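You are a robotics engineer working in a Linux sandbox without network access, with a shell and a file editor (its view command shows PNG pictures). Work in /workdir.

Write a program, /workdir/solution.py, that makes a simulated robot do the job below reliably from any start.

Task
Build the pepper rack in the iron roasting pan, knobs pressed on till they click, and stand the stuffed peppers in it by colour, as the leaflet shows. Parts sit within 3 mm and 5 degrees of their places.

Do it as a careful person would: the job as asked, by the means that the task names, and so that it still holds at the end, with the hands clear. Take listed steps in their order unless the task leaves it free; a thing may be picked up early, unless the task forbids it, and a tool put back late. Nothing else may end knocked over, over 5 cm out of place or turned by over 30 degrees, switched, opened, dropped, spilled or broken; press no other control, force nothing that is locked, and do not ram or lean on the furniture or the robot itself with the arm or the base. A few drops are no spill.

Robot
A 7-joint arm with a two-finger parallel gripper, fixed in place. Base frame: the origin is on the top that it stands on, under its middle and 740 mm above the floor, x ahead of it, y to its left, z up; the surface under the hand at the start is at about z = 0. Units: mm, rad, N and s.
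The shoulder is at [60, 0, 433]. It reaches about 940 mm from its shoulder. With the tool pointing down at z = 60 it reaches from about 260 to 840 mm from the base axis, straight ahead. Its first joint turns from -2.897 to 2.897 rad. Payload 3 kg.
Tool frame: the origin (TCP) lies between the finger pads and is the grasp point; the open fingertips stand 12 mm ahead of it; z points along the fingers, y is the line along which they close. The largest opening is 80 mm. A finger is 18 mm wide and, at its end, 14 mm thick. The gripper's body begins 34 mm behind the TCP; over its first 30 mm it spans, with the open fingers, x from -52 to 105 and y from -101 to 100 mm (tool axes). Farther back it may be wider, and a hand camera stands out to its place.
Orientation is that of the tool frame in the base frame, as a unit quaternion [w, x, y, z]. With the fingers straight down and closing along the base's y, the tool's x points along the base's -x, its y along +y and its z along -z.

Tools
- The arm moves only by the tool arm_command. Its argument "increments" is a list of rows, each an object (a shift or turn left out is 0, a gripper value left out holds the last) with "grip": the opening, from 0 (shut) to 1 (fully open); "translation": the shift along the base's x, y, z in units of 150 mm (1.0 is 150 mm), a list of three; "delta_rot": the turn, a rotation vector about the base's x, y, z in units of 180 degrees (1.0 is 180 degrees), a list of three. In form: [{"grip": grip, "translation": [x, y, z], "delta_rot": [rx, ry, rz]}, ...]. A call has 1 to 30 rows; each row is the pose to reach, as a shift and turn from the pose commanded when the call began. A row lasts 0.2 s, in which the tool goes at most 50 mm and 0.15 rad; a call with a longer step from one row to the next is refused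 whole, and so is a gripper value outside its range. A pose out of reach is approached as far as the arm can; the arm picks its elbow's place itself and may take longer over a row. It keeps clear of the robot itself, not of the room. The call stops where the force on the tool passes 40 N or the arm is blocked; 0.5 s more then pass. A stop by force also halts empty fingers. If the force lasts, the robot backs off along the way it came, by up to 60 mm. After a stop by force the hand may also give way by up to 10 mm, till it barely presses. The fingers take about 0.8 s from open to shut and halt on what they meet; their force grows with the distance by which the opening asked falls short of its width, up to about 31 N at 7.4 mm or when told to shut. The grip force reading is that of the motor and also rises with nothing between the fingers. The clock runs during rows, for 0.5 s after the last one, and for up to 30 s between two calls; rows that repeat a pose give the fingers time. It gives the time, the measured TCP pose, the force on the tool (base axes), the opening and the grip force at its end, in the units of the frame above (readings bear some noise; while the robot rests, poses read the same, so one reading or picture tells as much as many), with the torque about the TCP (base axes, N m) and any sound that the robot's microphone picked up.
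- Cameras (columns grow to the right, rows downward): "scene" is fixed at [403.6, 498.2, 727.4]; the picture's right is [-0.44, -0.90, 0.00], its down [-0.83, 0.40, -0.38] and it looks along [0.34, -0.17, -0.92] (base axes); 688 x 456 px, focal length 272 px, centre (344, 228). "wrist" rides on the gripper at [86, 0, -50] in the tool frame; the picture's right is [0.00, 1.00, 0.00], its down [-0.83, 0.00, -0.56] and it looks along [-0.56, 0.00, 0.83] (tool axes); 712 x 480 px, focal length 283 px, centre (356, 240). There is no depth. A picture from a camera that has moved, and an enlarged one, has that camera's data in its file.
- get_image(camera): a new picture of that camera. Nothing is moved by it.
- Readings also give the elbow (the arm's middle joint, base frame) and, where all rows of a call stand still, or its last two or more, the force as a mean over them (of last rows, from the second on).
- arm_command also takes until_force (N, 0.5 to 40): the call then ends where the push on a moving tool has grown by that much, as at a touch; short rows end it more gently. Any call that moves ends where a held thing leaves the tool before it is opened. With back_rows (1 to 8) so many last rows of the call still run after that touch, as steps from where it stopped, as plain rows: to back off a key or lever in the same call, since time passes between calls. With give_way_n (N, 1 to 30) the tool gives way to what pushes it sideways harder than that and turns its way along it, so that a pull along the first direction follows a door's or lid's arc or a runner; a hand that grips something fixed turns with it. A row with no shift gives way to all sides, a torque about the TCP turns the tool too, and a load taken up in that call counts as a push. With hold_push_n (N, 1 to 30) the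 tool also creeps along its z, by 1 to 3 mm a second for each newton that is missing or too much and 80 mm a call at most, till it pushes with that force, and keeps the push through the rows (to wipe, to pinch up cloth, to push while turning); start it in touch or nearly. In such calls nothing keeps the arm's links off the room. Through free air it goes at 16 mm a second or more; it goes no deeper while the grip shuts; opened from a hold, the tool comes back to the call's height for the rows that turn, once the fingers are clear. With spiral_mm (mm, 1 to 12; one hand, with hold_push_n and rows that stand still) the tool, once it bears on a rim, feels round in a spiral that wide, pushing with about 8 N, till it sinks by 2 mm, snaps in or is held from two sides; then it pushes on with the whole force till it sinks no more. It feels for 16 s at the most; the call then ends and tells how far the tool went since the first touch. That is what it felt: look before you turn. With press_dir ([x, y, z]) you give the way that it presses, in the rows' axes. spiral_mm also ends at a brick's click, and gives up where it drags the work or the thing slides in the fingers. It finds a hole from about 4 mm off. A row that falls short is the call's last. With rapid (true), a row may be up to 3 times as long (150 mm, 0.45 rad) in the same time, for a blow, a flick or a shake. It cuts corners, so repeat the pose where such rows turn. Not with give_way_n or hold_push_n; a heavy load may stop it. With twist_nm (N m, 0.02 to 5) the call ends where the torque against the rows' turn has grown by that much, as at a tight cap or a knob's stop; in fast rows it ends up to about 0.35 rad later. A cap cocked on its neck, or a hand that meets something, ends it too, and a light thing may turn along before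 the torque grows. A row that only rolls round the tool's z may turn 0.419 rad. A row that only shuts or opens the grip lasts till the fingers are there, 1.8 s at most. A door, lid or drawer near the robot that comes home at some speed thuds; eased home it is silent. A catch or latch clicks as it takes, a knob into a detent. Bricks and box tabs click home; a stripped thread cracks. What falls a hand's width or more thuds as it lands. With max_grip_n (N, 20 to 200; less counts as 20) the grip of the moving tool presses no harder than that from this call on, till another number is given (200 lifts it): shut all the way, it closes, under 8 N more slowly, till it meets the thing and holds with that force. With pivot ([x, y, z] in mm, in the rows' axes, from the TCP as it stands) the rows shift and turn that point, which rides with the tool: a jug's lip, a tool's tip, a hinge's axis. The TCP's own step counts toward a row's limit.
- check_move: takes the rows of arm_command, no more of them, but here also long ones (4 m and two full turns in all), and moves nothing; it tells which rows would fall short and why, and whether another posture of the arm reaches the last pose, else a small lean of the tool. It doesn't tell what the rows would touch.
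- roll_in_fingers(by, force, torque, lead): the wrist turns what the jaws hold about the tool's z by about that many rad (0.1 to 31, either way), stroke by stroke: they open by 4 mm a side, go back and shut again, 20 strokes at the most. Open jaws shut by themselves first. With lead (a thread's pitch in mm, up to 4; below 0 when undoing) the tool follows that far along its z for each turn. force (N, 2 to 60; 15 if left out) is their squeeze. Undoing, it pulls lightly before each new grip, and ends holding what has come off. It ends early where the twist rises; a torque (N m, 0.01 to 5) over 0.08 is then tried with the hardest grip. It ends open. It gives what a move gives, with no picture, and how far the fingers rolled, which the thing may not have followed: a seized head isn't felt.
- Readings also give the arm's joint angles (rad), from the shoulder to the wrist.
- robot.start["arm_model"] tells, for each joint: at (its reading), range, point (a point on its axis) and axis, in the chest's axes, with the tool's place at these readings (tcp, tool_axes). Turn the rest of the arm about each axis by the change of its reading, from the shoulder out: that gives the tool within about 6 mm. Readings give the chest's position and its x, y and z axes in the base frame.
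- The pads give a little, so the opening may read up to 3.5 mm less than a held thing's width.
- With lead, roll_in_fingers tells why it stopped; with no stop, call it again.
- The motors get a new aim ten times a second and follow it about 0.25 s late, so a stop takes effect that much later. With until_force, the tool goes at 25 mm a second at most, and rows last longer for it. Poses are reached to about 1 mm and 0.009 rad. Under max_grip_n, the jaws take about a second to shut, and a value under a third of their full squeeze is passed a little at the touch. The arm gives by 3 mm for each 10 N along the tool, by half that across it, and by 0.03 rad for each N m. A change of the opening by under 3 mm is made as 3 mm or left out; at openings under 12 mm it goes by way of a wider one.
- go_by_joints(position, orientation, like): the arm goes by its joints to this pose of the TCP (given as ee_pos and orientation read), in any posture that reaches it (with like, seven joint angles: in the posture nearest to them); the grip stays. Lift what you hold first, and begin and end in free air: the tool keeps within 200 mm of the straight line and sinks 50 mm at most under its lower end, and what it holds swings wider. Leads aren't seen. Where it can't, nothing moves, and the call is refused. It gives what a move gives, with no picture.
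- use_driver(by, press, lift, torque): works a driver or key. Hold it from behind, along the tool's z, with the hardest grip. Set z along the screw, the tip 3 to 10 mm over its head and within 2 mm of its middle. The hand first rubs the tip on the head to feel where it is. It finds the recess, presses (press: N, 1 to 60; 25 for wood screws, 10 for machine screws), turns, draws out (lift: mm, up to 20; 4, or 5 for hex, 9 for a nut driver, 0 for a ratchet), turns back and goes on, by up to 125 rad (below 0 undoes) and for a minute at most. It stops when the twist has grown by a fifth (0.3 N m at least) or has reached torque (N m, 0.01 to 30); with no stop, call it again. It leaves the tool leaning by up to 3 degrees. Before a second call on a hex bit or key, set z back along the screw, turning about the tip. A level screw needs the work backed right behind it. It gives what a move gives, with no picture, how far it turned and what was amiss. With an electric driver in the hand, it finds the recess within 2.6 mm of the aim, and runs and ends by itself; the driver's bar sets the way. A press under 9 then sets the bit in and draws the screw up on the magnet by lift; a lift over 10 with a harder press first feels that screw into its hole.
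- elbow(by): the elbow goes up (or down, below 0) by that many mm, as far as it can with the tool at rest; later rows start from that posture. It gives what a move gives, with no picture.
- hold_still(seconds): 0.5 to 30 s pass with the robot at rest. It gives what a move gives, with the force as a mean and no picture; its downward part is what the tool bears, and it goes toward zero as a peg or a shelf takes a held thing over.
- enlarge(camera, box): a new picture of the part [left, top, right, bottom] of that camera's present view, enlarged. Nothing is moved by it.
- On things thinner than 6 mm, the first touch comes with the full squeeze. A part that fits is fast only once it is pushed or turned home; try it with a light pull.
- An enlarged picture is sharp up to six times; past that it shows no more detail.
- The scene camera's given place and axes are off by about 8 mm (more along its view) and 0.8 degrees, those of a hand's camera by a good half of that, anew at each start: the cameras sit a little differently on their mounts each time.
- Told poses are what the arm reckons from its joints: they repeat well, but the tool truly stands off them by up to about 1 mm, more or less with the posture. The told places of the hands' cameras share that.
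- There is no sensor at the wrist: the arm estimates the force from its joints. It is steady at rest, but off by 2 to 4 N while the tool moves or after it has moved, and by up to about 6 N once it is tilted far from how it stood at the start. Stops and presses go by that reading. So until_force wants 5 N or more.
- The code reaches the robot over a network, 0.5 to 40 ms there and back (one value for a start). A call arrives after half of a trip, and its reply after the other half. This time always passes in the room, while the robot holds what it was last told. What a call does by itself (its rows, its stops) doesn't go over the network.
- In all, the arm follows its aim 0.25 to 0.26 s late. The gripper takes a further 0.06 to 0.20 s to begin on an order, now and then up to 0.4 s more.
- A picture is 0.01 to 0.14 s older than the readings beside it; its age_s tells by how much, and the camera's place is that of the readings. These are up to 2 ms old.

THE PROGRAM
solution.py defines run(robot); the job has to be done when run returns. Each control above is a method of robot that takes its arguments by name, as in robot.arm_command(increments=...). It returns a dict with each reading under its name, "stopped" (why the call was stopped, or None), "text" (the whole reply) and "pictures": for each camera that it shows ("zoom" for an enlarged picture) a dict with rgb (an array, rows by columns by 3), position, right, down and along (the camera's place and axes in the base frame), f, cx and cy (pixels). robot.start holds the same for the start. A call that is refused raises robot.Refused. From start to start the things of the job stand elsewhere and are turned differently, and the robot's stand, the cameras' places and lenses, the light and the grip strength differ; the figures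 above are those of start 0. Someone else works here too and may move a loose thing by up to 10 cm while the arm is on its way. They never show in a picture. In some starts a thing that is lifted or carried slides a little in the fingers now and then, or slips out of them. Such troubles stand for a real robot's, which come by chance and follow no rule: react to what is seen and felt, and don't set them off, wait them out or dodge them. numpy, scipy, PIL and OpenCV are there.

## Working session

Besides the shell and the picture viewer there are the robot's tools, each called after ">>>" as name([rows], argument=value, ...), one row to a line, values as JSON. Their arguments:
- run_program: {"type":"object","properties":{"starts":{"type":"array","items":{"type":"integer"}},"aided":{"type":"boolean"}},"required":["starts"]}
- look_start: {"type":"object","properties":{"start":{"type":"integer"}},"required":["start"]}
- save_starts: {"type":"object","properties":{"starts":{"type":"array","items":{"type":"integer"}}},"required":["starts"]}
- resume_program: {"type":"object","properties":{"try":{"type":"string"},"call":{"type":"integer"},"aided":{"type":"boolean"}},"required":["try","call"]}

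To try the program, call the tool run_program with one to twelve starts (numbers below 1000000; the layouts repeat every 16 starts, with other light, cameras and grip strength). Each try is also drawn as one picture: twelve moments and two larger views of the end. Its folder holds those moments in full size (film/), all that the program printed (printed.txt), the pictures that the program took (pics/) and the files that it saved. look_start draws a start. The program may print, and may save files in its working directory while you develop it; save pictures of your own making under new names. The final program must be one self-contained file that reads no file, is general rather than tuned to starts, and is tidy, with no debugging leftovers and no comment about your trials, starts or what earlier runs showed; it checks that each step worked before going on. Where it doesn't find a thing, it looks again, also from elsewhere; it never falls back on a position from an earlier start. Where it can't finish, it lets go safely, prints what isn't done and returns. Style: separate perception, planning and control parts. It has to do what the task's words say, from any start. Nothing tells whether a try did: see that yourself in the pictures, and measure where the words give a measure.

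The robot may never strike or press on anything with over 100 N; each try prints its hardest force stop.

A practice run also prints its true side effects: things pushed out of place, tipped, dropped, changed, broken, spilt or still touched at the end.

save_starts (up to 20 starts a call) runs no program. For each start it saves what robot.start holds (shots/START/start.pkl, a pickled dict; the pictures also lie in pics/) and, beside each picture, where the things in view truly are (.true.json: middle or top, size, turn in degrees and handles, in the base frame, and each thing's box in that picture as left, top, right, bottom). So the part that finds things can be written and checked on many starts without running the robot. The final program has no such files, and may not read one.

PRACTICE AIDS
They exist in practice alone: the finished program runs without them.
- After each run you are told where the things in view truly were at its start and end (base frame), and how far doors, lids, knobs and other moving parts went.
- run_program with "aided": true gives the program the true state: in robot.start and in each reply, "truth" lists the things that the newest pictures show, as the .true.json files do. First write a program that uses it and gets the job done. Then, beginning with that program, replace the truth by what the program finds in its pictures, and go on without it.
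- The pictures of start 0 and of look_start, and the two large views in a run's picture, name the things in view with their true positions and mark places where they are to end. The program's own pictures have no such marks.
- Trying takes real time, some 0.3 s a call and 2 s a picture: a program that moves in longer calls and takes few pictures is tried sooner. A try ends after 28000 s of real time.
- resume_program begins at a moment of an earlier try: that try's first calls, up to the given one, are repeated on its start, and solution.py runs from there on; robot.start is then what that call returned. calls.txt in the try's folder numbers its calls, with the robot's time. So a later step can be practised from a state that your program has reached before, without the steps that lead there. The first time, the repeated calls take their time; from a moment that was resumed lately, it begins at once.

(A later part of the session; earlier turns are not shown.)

View /workdir/m0.png

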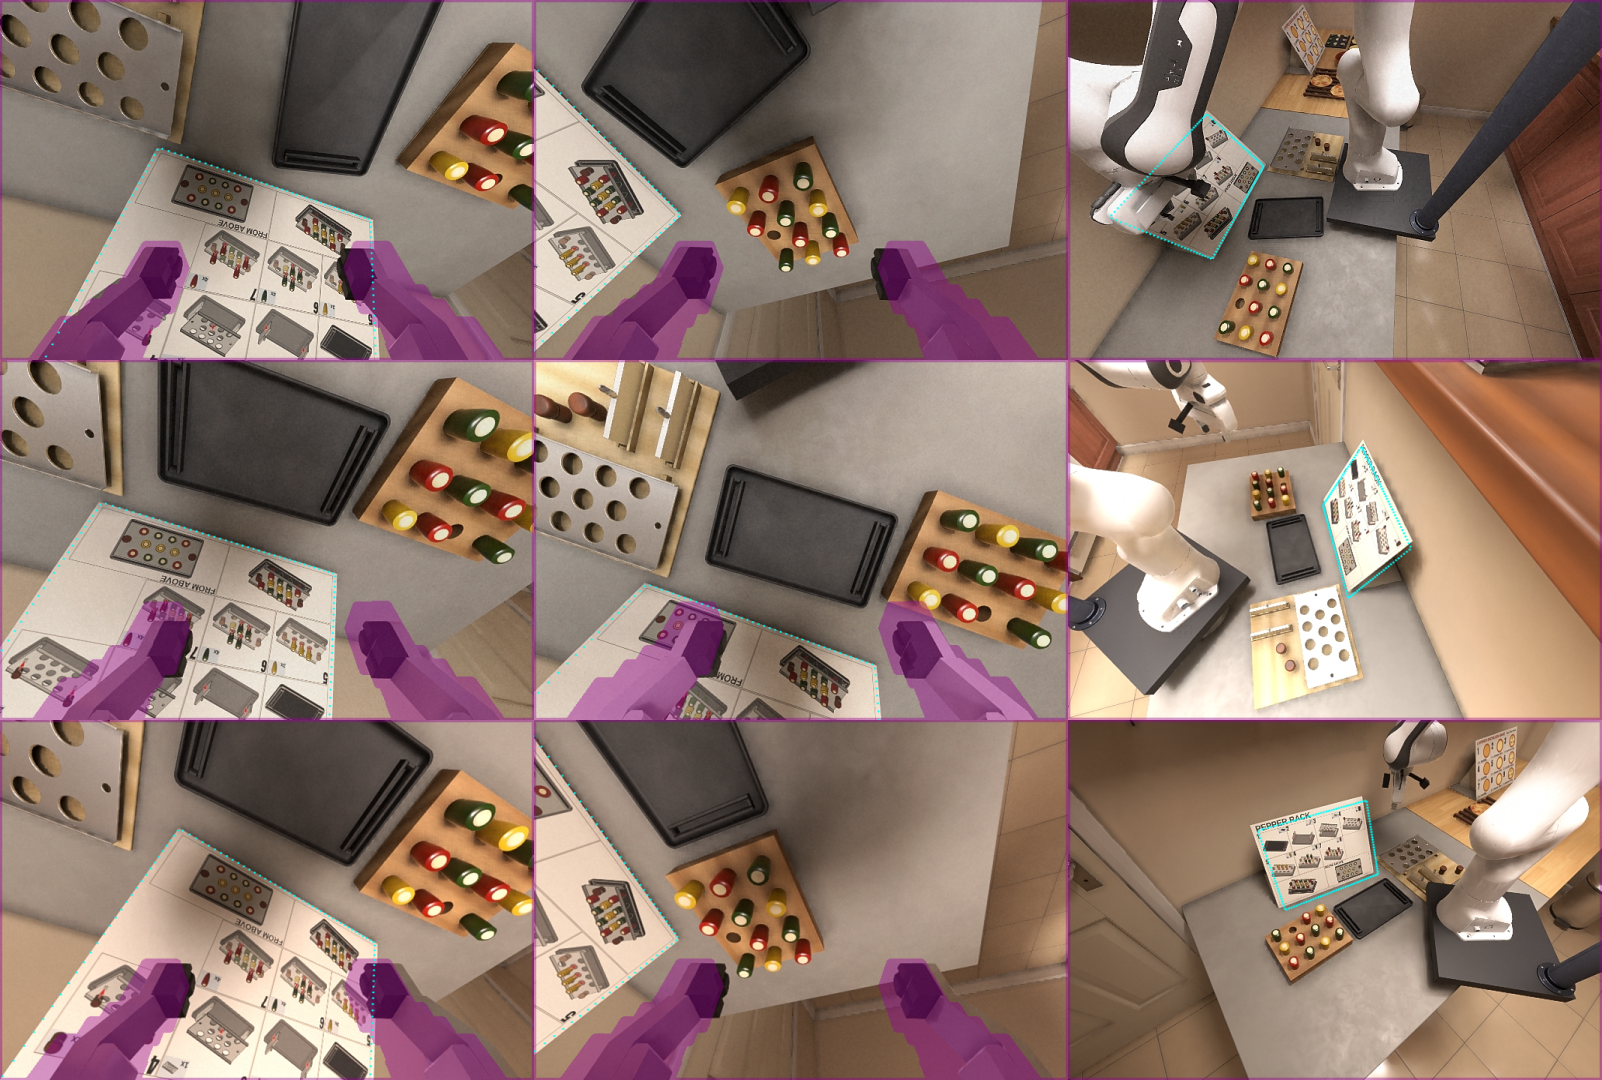

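```bash
cd /workdir && ls && wc -l src/*.py dev/*.py && cat mk.sh && cat src/00_head.py src/10_geometry.py
```

```text
__pycache__
dev
m0.png
m1.png
m2.png
m3.png
mk.sh
mont.py
pics
runs
shots
solution.py
src
src_v1
start0
    24 src/00_head.py
   136 src/10_geometry.py
   330 src/20_things.py
   272 src/30_perception.py
   243 src/40_planning.py
   193 src/50_control.py
   358 src/60_job.py
    25 dev/b1.py
    17 dev/b2.py
    20 dev/b3.py
     9 dev/b4.py
    85 dev/exp3.py
    29 dev/exp5.py
    25 dev/exp6.py
    44 dev/exp_lib.py
    40 dev/hooks.py
   131 dev/lib.py
    47 dev/m1.py
    48 dev/m1b.py
    41 dev/m2.py
    12 dev/m3.py
    24 dev/m4.py
    21 dev/m5.py
    20 dev/m6.py
    28 dev/m7.py
    41 dev/meas.py
    66 dev/meas2.py
     1 dev/q.py
    18 dev/r1.py
    11 dev/show.py
    41 dev/spy.py
    19 dev/stats.py
    12 dev/t1.py
    39 dev/t2.py
    10 dev/t3.py
    21 dev/t4.py
    17 dev/t5.py
     8 dev/t6.py
    12 dev/t7.py
    17 dev/t8.py
    20 dev/w1.py
  2575 total
#!/bin/bash
cd /workdir; cat src/*.py "$@" > solution.py; python -m py_compile solution.py && wc -l solution.py
"""Build the pepper rack in the roasting pan and stand the stuffed peppers in it.

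The leaflet's steps: two legs into the pan's slots, the holed plate onto their pins, a knob pressed
onto each pin, then the yellow peppers into the middle row, the green ones into the inner holes of
the outer rows and the red ones into the corners.

Units are mm, rad and N. A pose is a 4x4 matrix, in the base frame unless it is said otherwise.
Parts of the program: geometry, the things of the job, perception, planning, control, the job.
"""
import copy
from dataclasses import dataclass, field
from itertools import islice

import cv2
import numpy as np
from scipy import ndimage
from scipy.optimize import least_squares, linear_sum_assignment
from scipy.spatial.transform import Rotation


class Setback(Exception):
    """A step did not work out; it may be tried again after a fresh look."""


# ======================================================================================= geometry

inverse = np.linalg.inv
norm = np.linalg.norm
POINTING_DOWN = np.diag([-1.0, 1.0, -1.0])


def frame(position=(0, 0, 0), turn=(0, 0, 0)):
    """The pose with this origin and rotation vector."""
    pose = np.eye(4)
    pose[:3, :3] = Rotation.from_rotvec(turn).as_matrix()
    pose[:3, 3] = position
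    return pose


def level(x=0.0, y=0.0, z=0.0, yaw=0.0):
    """An upright pose."""
    return frame((x, y, z), (0, 0, yaw))


def raised(pose, height):
    return level(z=height) @ pose


def transform(pose, points):
    """Points (M, 3) under one pose, or under each of a stack of poses."""
    moved = np.asarray(points, float) @ np.swapaxes(pose[..., :3, :3], -1, -2)
    return moved + (pose[:3, 3] if pose.ndim == 2 else pose[:, None, :3, 3])


def turn_between(start, end):
    """The rotation vector that takes one pose's axes to another's."""
    return Rotation.from_matrix(end[..., :3, :3] @ np.swapaxes(start[..., :3, :3], -1, -2)).as_rotvec()


def yaw_of(pose):
    return np.arctan2(pose[1, 0], pose[0, 0])


def tilt_of(pose):
    return np.arccos(np.clip(pose[2, 2], -1, 1))


def tool_pose(position, heading, lean=0.0, roll=0.0):
    """A tool pose, or a stack of them. The hand camera looks towards the heading, and a lean
    below zero raises it."""
    angles = np.stack(np.broadcast_arrays(heading, np.negative(lean), roll), -1)
    pose = np.zeros(angles.shape[:-1] + (4, 4))
    pose[..., :3, :3] = Rotation.from_euler("ZYX", angles).as_matrix() @ POINTING_DOWN
    pose[..., :3, 3] = position
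    pose[..., 3, 3] = 1
    return pose


def tool_angles(pose):
    """Heading, lean and roll of a tool pose, or of a stack of them."""
    heading, pitch, roll = Rotation.from_matrix(pose[..., :3, :3] @ POINTING_DOWN).as_euler("ZYX").T
    return heading, -pitch, roll


def wrap(angle, middle=0.0):
    return (angle - middle + np.pi) % (2 * np.pi) - np.pi + middle


def grid(centre, radius, step):
    """The points of a square grid that lie within a circle."""
    ticks = np.arange(-(radius // step), radius // step + 1) * step
    offsets = np.stack(np.meshgrid(ticks, ticks), -1).reshape(-1, 2)
    return offsets[norm(offsets, axis=1) <= radius] + np.asarray(centre[:2])


def outline(half_x, half_y, corner, z):
    """The vertices of a level rounded rectangle, counter-clockwise."""
    angles = np.linspace(0, 2 * np.pi, 48, endpoint=False) + np.pi / 48
    rays = np.stack([np.cos(angles), np.sin(angles)], 1)
    points = np.sign(rays) * [half_x - corner, half_y - corner] + corner * rays
    return np.c_[points, np.full(len(points), z)]


def circle(radius, z, centre=(0, 0)):
    return outline(radius, radius, radius, z) + [centre[0], centre[1], 0]


def along(loop, count, measure=None):
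    """Evenly spaced points on a closed polygon, with their unit tangents. The spacing is taken on
    `measure`, the same polygon in other coordinates, where that is given."""
    measure = loop if measure is None else measure
    lengths = norm(np.roll(measure, -1, 0) - measure, axis=1) + 1e-9
    ends = np.cumsum(lengths)
    stations = (np.arange(count) + 0.5) * ends[-1] / count
    side = np.searchsorted(ends, stations)
    steps = (np.roll(loop, -1, 0) - loop)[side]
    points = loop[side] + steps * (1 - (ends[side] - stations) / lengths[side])[:, None]
    return points, steps / (norm(steps, axis=1, keepdims=True) + 1e-9)


def turned_body(profile):
    """Surface points of a round body from its (height, radius) profile."""
    return np.concatenate([circle(radius, height) for height, radius in profile])


class Block:
    """A box with rounded upright edges: the stand-in for a solid in tests of clearance."""

    def __init__(self, xs, ys, zs, corner=0.0, pose=np.eye(4)):
        spans = np.sort([xs, ys, zs], axis=1)
        self.half = (spans[:, 1] - spans[:, 0]) / 2
        self.pose = pose @ frame(spans.mean(1))
        self.corner = corner

    def under(self, pose):
        block = copy.copy(self)
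        block.pose = pose @ self.pose
        return block

    def distance(self, points):
        local = np.abs((points - self.pose[:3, 3]) @ self.pose[:3, :3]) - self.half
        x, y = local[..., 0] + self.corner, local[..., 1] + self.corner
        side = np.hypot(np.maximum(x, 0), np.maximum(y, 0)) + np.minimum(np.maximum(x, y), 0) - self.corner
        end = local[..., 2]
        return np.hypot(np.maximum(side, 0), np.maximum(end, 0)) + np.minimum(np.maximum(side, end), 0)

    def surface(self, spacing):
        ticks = [np.linspace(-half, half, int(np.ceil(2 * half / spacing)) + 1) for half in self.half]
        points = np.stack(np.meshgrid(*ticks), -1).reshape(-1, 3)
        points = points[np.isclose(np.abs(points), self.half).any(1)]
        core = np.clip(points[:, :2], self.corner - self.half[:2], self.half[:2] - self.corner)
        beyond = points[:, :2] - core
        points[:, :2] = core + beyond * np.minimum(1, self.corner / (norm(beyond, axis=1, keepdims=True) + 1e-9))
        return transform(self.pose, points)


def post(radius, zs, x=0.0, y=0.0):
    return Block((x - radius, x + radius), (y - radius, y + radius), zs, corner=radius)
```

```bash
cd /workdir && cat src/20_things.py
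```

```text
# ========================================================================== the things of the job

PAN_FLOOR, PLATE_TOP, PIN_X = 5.0, 2.7, 114.0
RACK_HEIGHT = PAN_FLOOR + 40.0
HOLES = {"yellow": [(-50, 0), (0, 0), (50, 0)],
         "green": [(x, y) for x in (-25, 25) for y in (-44, 44)],
         "red": [(x, y) for x in (-75, 75) for y in (-44, 44)]}
ALL_HOLES = [hole for holes in HOLES.values() for hole in holes]
PEPPER_PROFILE = [(0, 4), (5, 6.3), (10, 8), (20, 10.6), (30, 12.2), (40, 13.3), (50, 14), (60, 14.2),
                  (64, 14), (67, 13), (69, 10.5), (70, 8)]
KNOB_CAP = [(19.5, 13), (21, 14), (27.3, 14), (29, 13.6), (30.4, 12.6), (31.5, 11.2), (32.2, 9.5), (32.4, 8)]
KNOB_STEM = [(0, 11.9), (19.5, 11.9)]

# Cues weigh the logarithms of red, green and blue so that a thing scores higher than what is beside it.
BRIGHT, DARK, STEEL, BLUE, BROWN = (0.2, 0.3, 0.5), (-0.33, -0.33, -0.33), (-0.7, 0, 1), (0, 0, 1), (1, -1, 0)


class Rim:
    """Sharp edges on the top of a thing, as loops that have the material on their left."""

    def __init__(self, loops, count, cue, sunk=False):
        self.points, self.tangents = map(np.concatenate, zip(*[along(loop, count) for loop in loops]))
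        self.cue, self.sunk = cue, sunk

    def trace(self, pose, view):
        """Points and tangents of the edges that show. A hole's far rim merges with its wall."""
        if not self.sunk:
            return self.points, self.tangents
        sight = transform(inverse(pose), view.eye) - self.points
        facing = self.tangents[:, 1] * sight[:, 0] - self.tangents[:, 0] * sight[:, 1]
        near = facing < 0.1 * np.abs(sight[:, 2])
        return self.points[near], self.tangents[near]


class Silhouette:
    """The outline of a thing made of convex pieces, each given by its surface points."""

    def __init__(self, pieces, count, cue=None):
        self.pieces, self.count, self.cue = pieces, count, cue

    def trace(self, pose, view):
        pixels = [view.project(transform(pose, piece)).astype(np.float32) for piece in self.pieces]
        corners = [cv2.convexHull(uv, clockwise=True, returnPoints=False)[:, 0] for uv in pixels]
        traced = []
        for own, piece in enumerate(self.pieces):
            points, tangents = along(piece[corners[own]], self.count, pixels[own][corners[own]])
            outer = np.ones(len(points), bool)
            for other in set(range(len(self.pieces))) - {own}:
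                polygon = pixels[other][corners[other]]
                outer &= [cv2.pointPolygonTest(polygon, tuple(uv), True) < -1
                          for uv in view.project(transform(pose, points)).tolist()]
            traced.append((points[outer], tangents[outer]))
        return tuple(map(np.concatenate, zip(*traced)))


class Probes:
    """Pairs of spots, one on a thing and one beside it, by whose contrast it is searched for."""

    def __init__(self, loops, count, gap, cue, scale=0.25):
        points, tangents = map(np.concatenate, zip(*[along(loop, count) for loop in loops]))
        outward = np.cross(tangents, (0, 0, 1))
        self.spots = np.stack([points - gap * outward, points + gap * outward])
        self.gap, self.cue, self.scale = gap, cue, scale


@dataclass(eq=False)
class Grasp:
    """A way to hold a part: the tool's pose in the part's frame, and the fingers' opening before it
    is taken, on it and to let it go."""
    tool: np.ndarray
    opening: float
    width: float
    release: float
    cost: float
    spin: float


@dataclass(eq=False)
class Kind:
    """What is known of one kind of thing. Its frame is upright, with the origin at its foot."""
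    name: str
    blocks: list
    pieces: list
    edges: list
    probes: Probes
    rest_height: float = 0.0
    least_merit: float = 0.5
    round: bool = False
    hides_its_edges: bool = False
    edges_in_hand: list = field(default_factory=list)
    grasps: list = field(default_factory=list)
    holder: list = field(default_factory=list)
    hover: float = 70.0
    lead: float = 28.0
    squeeze: float = 200.0
    push: float = 10.0

    @property
    def turns(self):
        """The turns about its upright axis that leave it as it is."""
        return np.array([level(yaw=yaw) for yaw in np.arange(0, 2 * np.pi - 0.01, np.pi / 12 if self.round else np.pi)])

    @property
    def middle(self):
        heights = np.concatenate(self.pieces)[:, 2]
        return np.array([0, 0, (heights.min() + heights.max()) / 2])


def box_corners(xs, ys, zs):
    return np.array([(x, y, z) for x in xs for y in ys for z in zs], float)


def grasps_at(point, headings, leans, openings, cost=0.0, spin=0.0):
    """Grasps about one point; the more the hand leans, the more it costs."""
    return [Grasp(tool_pose(point, np.radians(heading), np.radians(lean)), *openings, cost + abs(lean) / 25, spin)
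            for heading in headings for lean in leans]


def hole_loops(z):
    return [circle(15.85, z, hole)[::-1] for hole in ALL_HOLES]


def make_pan():
    wall = np.concatenate([outline(134, 79, 11.5, 0), outline(135, 80, 12.4, 16.3), outline(134, 79, 11.4, 18.7),
                           outline(131.8, 76.8, 9.2, 20)])
    blocks = [Block((-135, 135), (-80, 80), (0, PAN_FLOOR), corner=12)]
    for side in (-1, 1):
        blocks += [Block((-135, 135), (72 * side, 80 * side), (0, 20)),
                   Block((104 * side, 135 * side), (-80, 80), (0, 20))]
    return Kind("pan", blocks, [wall], [Silhouette([wall], 160, DARK)],
                Probes([outline(135, 80, 12, 17)], 48, 10, DARK))


def make_leaflet():
    """An A3 card that leans back on a prop; the origin is the middle of its lower edge."""
    slope = frame(turn=(np.radians(60), 0, 0))
    sheet = outline(210, 148.5, 0.5, 0) + (0, 148.5, 0)
    probes = Probes([sheet], 48, 18, BRIGHT)
    probes.spots = transform(slope, probes.spots.reshape(-1, 3)).reshape(2, -1, 3)
    blocks = [Block((-214, 214), (-3, 301), (-25, 3), pose=slope), Block((-214, 214), (120, 200), (0, 200)),
              Block((-214, 214), (45, 120), (0, 75))]
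    return Kind("leaflet", blocks, [transform(slope, sheet)], [Rim([transform(slope, sheet)], 140, BRIGHT)], probes,
                least_merit=0.3)


def make_leg():
    body = box_corners((-4, 4), (-55, 55), (0, 40))
    pin = turned_body([(40, 4), (55, 4), (60, 1.7)])
    face = outline(3.45, 54.4, 0.1, 40)
    openings, leans = (28, 8, 24), (0, -15, -30, -42, 15)
    grasps = grasps_at((0, 0, 35), [90], leans, openings) + grasps_at((0, 0, 43), [90], leans, openings, cost=0.8)
    for shift in (-25, 25):
        grasps += grasps_at((0, shift, 36), [90], leans, openings, cost=1.5)
    grasps += grasps_at((0, 0, 54), range(0, 180, 15), [0], openings, cost=3.0, spin=0.08)
    grasps += grasps_at((0, 0, 56), range(0, 180, 15), [-15, -30], openings, cost=3.0, spin=0.08)
    return Kind("leg", [Block((-4, 4), (-55, 55), (0, 40)), post(4, (40, 60))], [body, pin],
                [Rim([face], 160, STEEL)], Probes([face], 32, 3.6, STEEL, 0.15), rest_height=8.0, hides_its_edges=True,
                edges_in_hand=[Silhouette([body, pin], 120)], grasps=grasps,
                holder=[Block((-10, 10), (-62, 62), (-8, 16))])


def make_plate():
    spans = [((-128, 128), (-68, 68), (0, PLATE_TOP))]
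    spans += [((-128, 128), (65 * side, 68 * side), (0, 13)) for side in (-1, 1)]
    grasps = grasps_at((0, 0, 3), [90], [0], (80, 68.5, 80)) + grasps_at((0, 0, 4), [90], [-10], (80, 68.5, 80), 1.0)
    for shift in (-25, 25):
        grasps += grasps_at((shift, 0, 4), [90], (0, -10, -18), (35, 18.5, 33), cost=2.5)
    return Kind("plate", [Block(*span) for span in spans], [box_corners(*span) for span in spans],
                [Rim(hole_loops(PLATE_TOP), 32, BLUE, sunk=True)], Probes(hole_loops(PLATE_TOP), 5, 7, BLUE),
                rest_height=22.0, hides_its_edges=True,
                edges_in_hand=[Rim(hole_loops(PLATE_TOP), 48, None, sunk=True)], grasps=grasps,
                holder=[Block((78 * side, 104 * side), (-80, 80), (-22, 0)) for side in (-1, 1)], hover=65.0)


def make_knob():
    pieces = [turned_body(KNOB_CAP), turned_body(KNOB_STEM)]
    return Kind("knob", [post(14, (0, 32))], pieces, [Silhouette(pieces, 60)],
                Probes([circle(14.5, 27)], 12, 6.5, BROWN, 0.3), rest_height=8.0, round=True,
                edges_in_hand=[Silhouette(pieces, 80)],
                grasps=grasps_at((0, 0, 25), [0], (0, -12, -24, -36), (46, 27, 40)))


def make_pepper():
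    body, filling = turned_body(PEPPER_PROFILE), circle(8.3, 68.8)
    grasps = grasps_at((0, 0, 62), [0], (0, -12, -24, -32), (39, 27, 34))
    grasps += grasps_at((0, 0, 66), [0], (0, -12, -24, -32), (39, 27, 34), cost=1.0)
    return Kind("pepper", [post(14.3, (0, 66)), post(12, (66, 70))], [body], [Rim([filling], 40, BLUE)],
                Probes([filling], 12, 3.2, BLUE, 0.5), rest_height=5.0, least_merit=0.3, round=True,
                edges_in_hand=[Silhouette([body], 140), Rim([filling], 60, BLUE)], grasps=grasps,
                holder=[post(42, (-5, 30))], hover=85.0, lead=52.0, squeeze=20.0, push=6.0)


PAN, LEAFLET, LEG, PLATE, KNOB, PEPPER = (make() for make in (make_pan, make_leaflet, make_leg, make_plate,
                                                              make_knob, make_pepper))
RACK_HOLES = Rim(hole_loops(RACK_HEIGHT + PLATE_TOP), 32, BLUE, sunk=True)

# The leaflet's steps: the kind of part, its colour, and its seats in the pan's frame.
STEPS = [(LEG, None, [level(x, 0, PAN_FLOOR) for x in (-PIN_X, PIN_X)]),
         (PLATE, None, [level(0, 0, RACK_HEIGHT)]),
         (KNOB, None, [level(x, 0, RACK_HEIGHT + 3) for x in (-PIN_X, PIN_X)])]
STEPS += [(PEPPER, colour, [level(x, y, PAN_FLOOR) for x, y in holes]) for colour, holes in HOLES.items()]

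# The table, and the robot's own platform, column and pole.
STAND = [Block((-195, 153), (-122, 222), (0, 102)), post(82, (0, 420), x=60), post(45, (0, 900), x=-150, y=170)]
STAND_PIECES = [box_corners((-195, 153), (-122, 222), (65, 102)), turned_body([(100, 80), (240, 80)]) + (60, 0, 0)]
TABLE = Block((-2000, 2000), (-2000, 2000), (-200, 0))


def finger_spans(opening):
    """The pads and shanks of the fingers in the tool's frame."""
    spans = []
    for side in (-1, 1):
        face = side * opening / 2
        spans += [((-9, 9), (face, face + side * 14.5), (-8, 12)),
                  ((-9, 9), (face + side * 4, face + side * 18), (-13, -8)),
                  ((-9, 9), (face + side * 6, face + side * 22), (-19, -13)),
                  ((-10, 10), (face + side * 6, face + side * 27), (-36, -19))]
    return spans


HAND = [Block((-22, 22), (-101, 101), (-50, -35), corner=15), Block((-30, 30), (-101, 101), (-100, -50), corner=20),
        Block((-52, -20), (-20, 20), (-88, -43.5)),
        Block((-16, 16), (-17, 17), (-32, -3), pose=frame((86, 0, -50), (0, np.radians(-34), 0))),
        Block((20, 100), (-10, 10), (-110, -70)), post(48, (-250, -100))]


@dataclass(eq=False)
class Thing:
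    kind: Kind
    pose: np.ndarray
    colour: str = None

    @property
    def name(self):
        return f"{self.colour} {self.kind.name}" if self.colour else self.kind.name

    @property
    def middle(self):
        return transform(self.pose, self.kind.middle)

    def blocks(self):
        return [block.under(self.pose) for block in self.kind.blocks]

    def pieces(self):
        return [transform(self.pose, piece) for piece in self.kind.pieces]


@dataclass(eq=False)
class Spot:
    """A place for a part: a pose in the frame of the thing that it belongs to, else in the base frame."""
    kind: Kind
    offset: np.ndarray
    owner: Thing = None
    colour: str = None

    @property
    def pose(self):
        return self.offset if self.owner is None else self.owner.pose @ self.offset


@dataclass(eq=False)
class Hold:
    """A part in the fingers, with its pose in the tool's frame."""
    part: Thing
    grasp: Grasp
    pose: np.ndarray

    def points(self):
        return np.concatenate([block.under(self.pose).surface(8) for block in self.part.kind.blocks])


class World:
    """Where the program believes that things are."""

    def __init__(self):
        self.pan = None
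        self.leaflet = None
        self.steps = []
        self.built = {}
        self.loose = []
        self.lost = []
        self.hold = None
        self.holders = []
        self.vacated = []

    def set_pan(self, pan):
        self.pan = pan
        self.steps = [[Spot(kind, seat, pan, colour) for seat in seats] for kind, colour, seats in STEPS]

    def open_seats(self):
        """The empty seats of the first step that isn't done."""
        return next(filter(None, ([seat for seat in step if seat not in self.built] for step in self.steps)), [])

    def things(self, *left_out):
        known = [self.pan, self.leaflet, *self.loose, *self.built.values()]
        return [thing for thing in known if thing is not None and thing not in left_out]

    def obstacles(self, *left_out):
        return [TABLE] + STAND + self.holders + [block for thing in self.things(*left_out) for block in thing.blocks()]

    def screens(self, *left_out):
        """The convex pieces that may hide things from a camera."""
        return STAND_PIECES + [piece for thing in self.things(*left_out) for piece in thing.pieces()]

    def supply(self, kind, colour=None):
        return [part for part in self.loose if part.kind is kind and colour in (None, part.colour)]

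    def add(self, part):
        """Take note of a loose part, and of what holds it if it stands as it was laid out."""
        self.loose.append(part)
        if tilt_of(part.pose) < 0.15 and abs(part.pose[2, 3] - part.kind.rest_height) < 2:
            self.holders += [block.under(part.pose) for block in part.kind.holder]

    def lose(self, part):
        """A part is not where it was believed to be. Its pose stays, as the place to search round."""
        self.loose = [other for other in self.loose if other is not part]
        self.built = {seat: other for seat, other in self.built.items() if other is not part}
        self.lost.append(part)

    def move(self, thing, pose):
        thing.pose = pose
        if thing is self.pan:
            for seat, part in self.built.items():
                part.pose = seat.pose

    def edges_of(self, thing):
        """A thing's edges; the plate's holes count among the pan's once the plate is on."""
        racked = thing is self.pan and any(seat.kind is PLATE for seat in self.built)
        return thing.kind.edges + [RACK_HOLES] * racked
```

```bash
cd /workdir && cat src/30_perception.py
```

```text
# ===================================================================================== perception

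# How far a fitted pose may go from its first guess: shifts along and turns about three axes.
SLIDING = (20, 20, 0, 0, 0, 0.2)
SHIFTING = (20, 20, 0, 0, 0, 0)
MOUNT_ERROR = (4, 4, 8, 0.015, 0.015, 0.015)
FIXED = (0, 0, 0, 0, 0, 0)
SKIN_SHADES = {"yellow": (-0.1, -0.25, -1.2), "red": (-0.35, -1.6, -1.5), "green": (-1.4, -1.05, -1.6), None: (0, 0, 0)}


def camera_pose(picture):
    """The told pose of a picture's camera: x right, y down, z along its view."""
    axes = np.array([picture["right"], picture["down"], picture["along"]], float).T
    return frame(picture["position"], Rotation.from_matrix(axes).as_rotvec())


class Camera:
    def __init__(self, mount):
        self.mount = mount


class View:
    """A picture, with the pose of its camera's carrier and a mask of the parts that can be used."""

    def __init__(self, picture, camera, carrier):
        self.rgb = np.asarray(picture["rgb"], np.uint8)
        self.focal, self.centre = picture["f"], np.array([picture["cx"], picture["cy"]]) - 0.5
        self.camera, self.carrier = camera, carrier
        self.mask = np.zeros(self.rgb.shape[:2], np.uint8)
        self.mask[3:-3, 3:-3] = 1

    @property
    def pose(self):
        return self.carrier @ self.camera.mount

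    @property
    def eye(self):
        return self.pose[:3, 3]

    def remounted(self, mount_error):
        view = copy.copy(self)
        view.camera = Camera(self.camera.mount @ mount_error)
        return view

    def project(self, points, mount_error=np.eye(4)):
        local = transform(inverse(self.pose @ mount_error), points)
        return self.centre + self.focal * local[..., :2] / np.maximum(local[..., 2:], 5)

    def scale_at(self, point):
        """Pixels per mm."""
        return self.focal / max(transform(inverse(self.pose), point)[2], 20)

    def without(self, pieces, above=-np.inf):
        """This view, less what these convex pieces hide of things at or below a height."""
        view = copy.copy(self)
        view.mask = self.mask.copy()
        for piece in pieces:
            if piece[:, 2].max() > above + 2 and (transform(inverse(self.pose), piece)[:, 2] > 5).any():
                pixels = np.clip(self.project(np.maximum(piece, (-np.inf, -np.inf, above))), -2e4, 2e4)
                polygon = cv2.convexHull(pixels.astype(np.int32))
                cv2.fillConvexPoly(view.mask, polygon, 0)
                cv2.polylines(view.mask, [polygon], True, 0, 7)
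        return view

    def lookup(self, image, pixels):
        height, width = self.mask.shape
        return image[np.clip(pixels[..., 1] + 0.5, 0, height - 1).astype(int),
                     np.clip(pixels[..., 0] + 0.5, 0, width - 1).astype(int)]

    def shows(self, points):
        return self.lookup(self.mask, self.project(points)) > 0

    def tone(self, cue):
        """The cue's value in each pixel, or NaN where the view can't be used."""
        tone = np.log(cv2.GaussianBlur(self.rgb.astype(np.float32), (0, 0), 0.7) + 10) @ np.float32(cue)
        return np.where(self.mask > 0, tone, np.float32(np.nan))


@dataclass
class Fit:
    """A fitted pose, the share of the edge points in view that bear it out, and how far (mm) they leave
    it free to shift."""
    pose: np.ndarray
    support: float
    doubt: float
    mount_error: np.ndarray


def match_edge(edge, pose, view, screens, reach):
    """Look across a modelled edge, up to `reach` mm, for the step in the picture that it belongs to.
    Gives the model's points in view, the pixels found for them (NaN: none) and the edge's normals."""
    points, tangents = edge.trace(pose, view)
    placed = transform(pose, points)
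    shown = view.without(screens, placed[:, 2].mean()).shows(placed) if len(points) else []
    if not np.any(shown):
        return np.zeros((0, 3)), np.zeros((0, 2)), np.zeros((0, 2))
    points, tangents, placed = points[shown], tangents[shown], placed[shown]
    pixels = view.project(placed)
    direction = view.project(transform(pose, points + 0.05 * tangents)) - pixels
    direction /= norm(direction, axis=1, keepdims=True) + 1e-12
    normals = direction[:, ::-1] * (-1, 1)

    span = max(2.0, reach * view.scale_at(placed.mean(0)))
    steps = np.arange(-span - 3, span + 3.01, 0.5)
    profiles = 0
    for aside in (-1, 0, 1):
        spots = np.float32(pixels[:, None] + steps[:, None] * normals[:, None] + aside * direction[:, None])
        profiles += (cv2.remap(view.rgb, spots, None, cv2.INTER_CUBIC, borderMode=cv2.BORDER_REPLICATE) / 255) ** 2.2 / 3
    slopes = ndimage.gaussian_filter1d(profiles, 1.8, axis=1, order=1)
    slopes /= ndimage.gaussian_filter1d(profiles, 8, axis=1) + 0.004
    response = norm(slopes, axis=2) / 1.7 if edge.cue is None else -slopes @ edge.cue
    peaks = (response >= np.roll(response, 1, 1)) & (response > np.roll(response, -1, 1)) & (np.abs(steps) <= span)
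    merit = np.where(peaks & (response > 0.012), response * np.exp(-0.5 * (steps / span) ** 2), 0)
    best = np.clip(merit.argmax(1), 1, len(steps) - 2)
    offsets = np.where(merit.max(1) > 0, steps[best], np.nan)

    # The dividing by brightness pulls a peak to its dark side; the plain slope tells where the step is.
    rows = np.arange(len(points))[:, None]
    plain = ndimage.gaussian_filter1d(profiles, 1.8, axis=1, order=1)
    plain = np.einsum("psc,pc->ps", plain, slopes[rows[:, 0], best])
    near = np.clip(best[:, None] + np.arange(-3, 4), 1, len(steps) - 2)
    top = near[rows[:, 0], plain[rows, near].argmax(1)]
    before, at, after = plain[rows, top[:, None] + (-1, 0, 1)].T
    offsets += steps[top] - steps[best] + np.clip(0.25 * (before - after) / np.minimum(before - 2 * at + after, -1e-12), -0.5, 0.5)
    return points, pixels + offsets[:, None] * normals, normals


def fit(edges, guess, views, screens=(), freedom=SLIDING, slack=4.0, pivot=None, mount_freedom=FIXED):
    """Move a pose till its edges lie on those in the views. It shifts along and turns about the axes
    of `pivot` (upright through its origin by default), and may be `slack` mm off at first."""
    pivot = level(*guess[:3, 3]) if pivot is None else pivot
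    spread = np.r_[freedom, mount_freedom].astype(float)
    free = spread > 0

    def poses(values):
        change = np.zeros(12)
        change[free] = values * spread[free]
        return pivot @ frame(change[:3], change[3:6]) @ inverse(pivot) @ guess, frame(change[6:9], change[9:])

    def misses(values, matches):
        pose, mount_error = poses(values)
        return [((view.project(transform(pose, points), mount_error) - found) * normals).sum(1)
                for view, (points, found, normals) in matches]

    def residuals(values, matches):
        return np.r_[np.nan_to_num(np.concatenate(misses(values, matches))), 0.5 * values]

    values = np.zeros(free.sum())
    rounds = [slack] + [reach for reach in (8, 4, 2, 1) if reach < slack] + [1]
    for reach in rounds:
        pose, mount_error = poses(values)
        matches = [(view, match_edge(edge, pose, view.remounted(mount_error), screens, reach))
                   for view in views for edge in edges]
        scale = np.mean([view.scale_at(pose[:3, 3]) for view in views])
        solution = least_squares(residuals, values, args=(matches,), loss="cauchy",
                                 f_scale=max(0.5, reach * scale / 4), max_nfev=12)
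        values = solution.x
    pose, mount_error = poses(values)
    close = np.concatenate([np.abs(miss) < max(1.0, 0.5 * view.scale_at(pose[:3, 3]))
                            for miss, (view, _) in zip(misses(values, matches), matches)])
    slopes = solution.jac[:len(close)][close]
    deviations = np.sqrt(np.diag(inverse(slopes.T @ slopes + np.eye(len(values))))) * spread[free]
    return Fit(pose, close.mean() if len(close) else 0.0, deviations.max(), mount_error)


def tones_for(probes, views, screens, pose):
    """Each view with its picture of the probes' cue, less what is hidden at the probes' height."""
    height = transform(pose, probes.spots[0])[:, 2].mean()
    return [(view, view.without(screens, height).tone(probes.cue)) for view in views]


def contrast(probes, tones, pose, shifts, stride=1, caution=0.25):
    """How well the probes tell a thing from its surroundings (up to 1), for each level shift of a pose.
    With more caution, a thing that is only partly in view scores less."""
    spots = transform(pose, probes.spots[:, ::stride].reshape(-1, 3))
    total, count = 0.0, caution * len(spots) / 2
    for view, tone in tones:
        to_camera = inverse(view.pose)
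        local = np.float32(transform(to_camera, spots)) + np.float32(shifts @ to_camera[:3, :2].T)[:, None]
        pixels = np.float32(view.centre) + view.focal * local[..., :2] / np.maximum(local[..., 2:], 5)
        on, beside = np.split(view.lookup(tone, pixels), 2, axis=1)
        votes = np.tanh((on - beside) / probes.scale)
        total, count = total + np.nansum(votes, axis=1), count + np.isfinite(votes).sum(1)
    return total / count


def search(probes, views, screens, stance, centres, yaws, count=1, apart=20.0):
    """The best few (score, pose) among a stance turned to each yaw and shifted to each centre."""
    height = transform(stance, probes.spots[0])[:, 2].mean()
    tones = tones_for(probes, views, screens, stance)
    shown = [view.shows(np.c_[centres, np.full(len(centres), height)]) for view in views]
    centres = centres[np.flatnonzero(np.any(shown, axis=0))]
    if not len(centres):
        return []
    candidates = []
    for yaw in yaws:
        turned = level(yaw=yaw) @ stance
        rough = contrast(probes, tones, turned, centres, stride=max(1, probes.spots.shape[1] // 7))
        likely = centres[np.argsort(-rough)[:max(100, len(centres) // 40)]]
        candidates.append(np.c_[contrast(probes, tones, turned, likely), likely, np.full(len(likely), yaw)])
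    candidates, best = np.concatenate(candidates), []
    while len(candidates) and len(best) < count:
        score, x, y, yaw = candidates[candidates[:, 0].argmax()]
        best.append((score, level(x, y, 0, yaw) @ stance))
        candidates = candidates[norm(candidates[:, 1:3] - (x, y), axis=1) > apart]
    return best


def colour_at(views, points):
    """The median logarithms of red, green and blue at these points."""
    samples = np.concatenate([view.lookup(view.rgb, view.project(points))[view.shows(points)] for view in views])
    return np.median(np.log(samples + 10.0), axis=0) if len(samples) else np.zeros(3)


def pepper_colour(views, pose):
    """The skin's colour, judged against the pepper's own pale filling; None if it isn't a pepper's."""
    skin, filling = (colour_at(views, transform(pose, circle(radius, 68))) for radius in (11.5, 4))
    distances = {name: norm(skin - filling - shade) for name, shade in SKIN_SHADES.items()}
    name = min(distances, key=distances.get)
    return name if distances[name] < 0.9 else None


def locate(thing, views, world, slack=4.0, mount_freedom=FIXED):
    """Fit a standing thing near where it is believed to be. Gives the fit and how clearly (up to 1) the
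    views show the thing there."""
    kind, screens = thing.kind, world.screens(thing)
    result = fit(world.edges_of(thing), thing.pose, views, screens + thing.pieces() * kind.hides_its_edges,
                 SHIFTING if kind.round else SLIDING, slack, mount_freedom=mount_freedom)
    tones = tones_for(kind.probes, [view.remounted(result.mount_error) for view in views], screens, result.pose)
    return result, contrast(kind.probes, tones, result.pose, np.zeros((1, 2)), caution=0.1)[0]


def recognise(thing, views, world, slack=4.0):
    """The thing's pose, if the views plainly show it near where it is believed to be."""
    result, clearness = locate(thing, views, world, slack)
    plain = result.support > 0.65 and result.doubt < 0.5 and (clearness > 0.3 or thing is world.pan)
    if plain and (thing.kind is not PEPPER or pepper_colour(views, result.pose) == thing.colour):
        return result.pose
    return None


def find(kind, views, world, centre, radius, count=1, mount_freedom=FIXED):
    """Up to `count` standing things of a kind within a circle, the clearest first, each with its fit."""
    gap, size = kind.probes.gap, norm(kind.probes.spots[0, :, :2], axis=1).max()
    yaws = [0.0] if kind.round else np.arange(0, 2 * np.pi if kind is LEAFLET else np.pi, 1.2 * gap / size)
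    centres = grid(centre, radius, 0.8 * gap)
    for block in STAND + [block for thing in world.things() for block in thing.blocks()]:
        height = np.clip(block.pose[2, 3], kind.rest_height + 2, kind.rest_height + 2 * kind.middle[2])
        centres = centres[block.distance(np.c_[centres, np.full(len(centres), height)]) > 0]
    rated = []
    for score, pose in search(kind.probes, views, world.screens(), level(z=kind.rest_height), centres, yaws, 2 * count + 2):
        if score > 0.3:
            result, clearness = locate(Thing(kind, pose), views, world, 1.2 * gap, mount_freedom)
            rated.append((clearness * result.support, Thing(kind, result.pose), result))
    found = []
    for merit, thing, result in sorted(rated, key=lambda entry: -entry[0]):
        if kind is PEPPER:
            thing.colour = pepper_colour(views, thing.pose)
        if merit > kind.least_merit and (kind is not PEPPER or thing.colour) \
                and all(block.distance(thing.middle) > 10 for other, _ in found for block in other.blocks()):
            found.append((thing, result))
    return found[:count]


def fit_in_hand(hold, view):
    """Fit a held part to a view from the hand. Between the pads it can shift, swing about the line along
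    which they close and, if they hold it by a round piece, spin."""
    kind, tool = hold.part.kind, view.carrier
    pivot = level(*tool[:3, 3], tool_angles(tool)[0])
    freedom = (3, 0.7, 3, 0.01, 0.08, hold.grasp.spin)
    return fit(kind.edges_in_hand, tool @ hold.pose, [view], (), freedom, 3.0, pivot)
```

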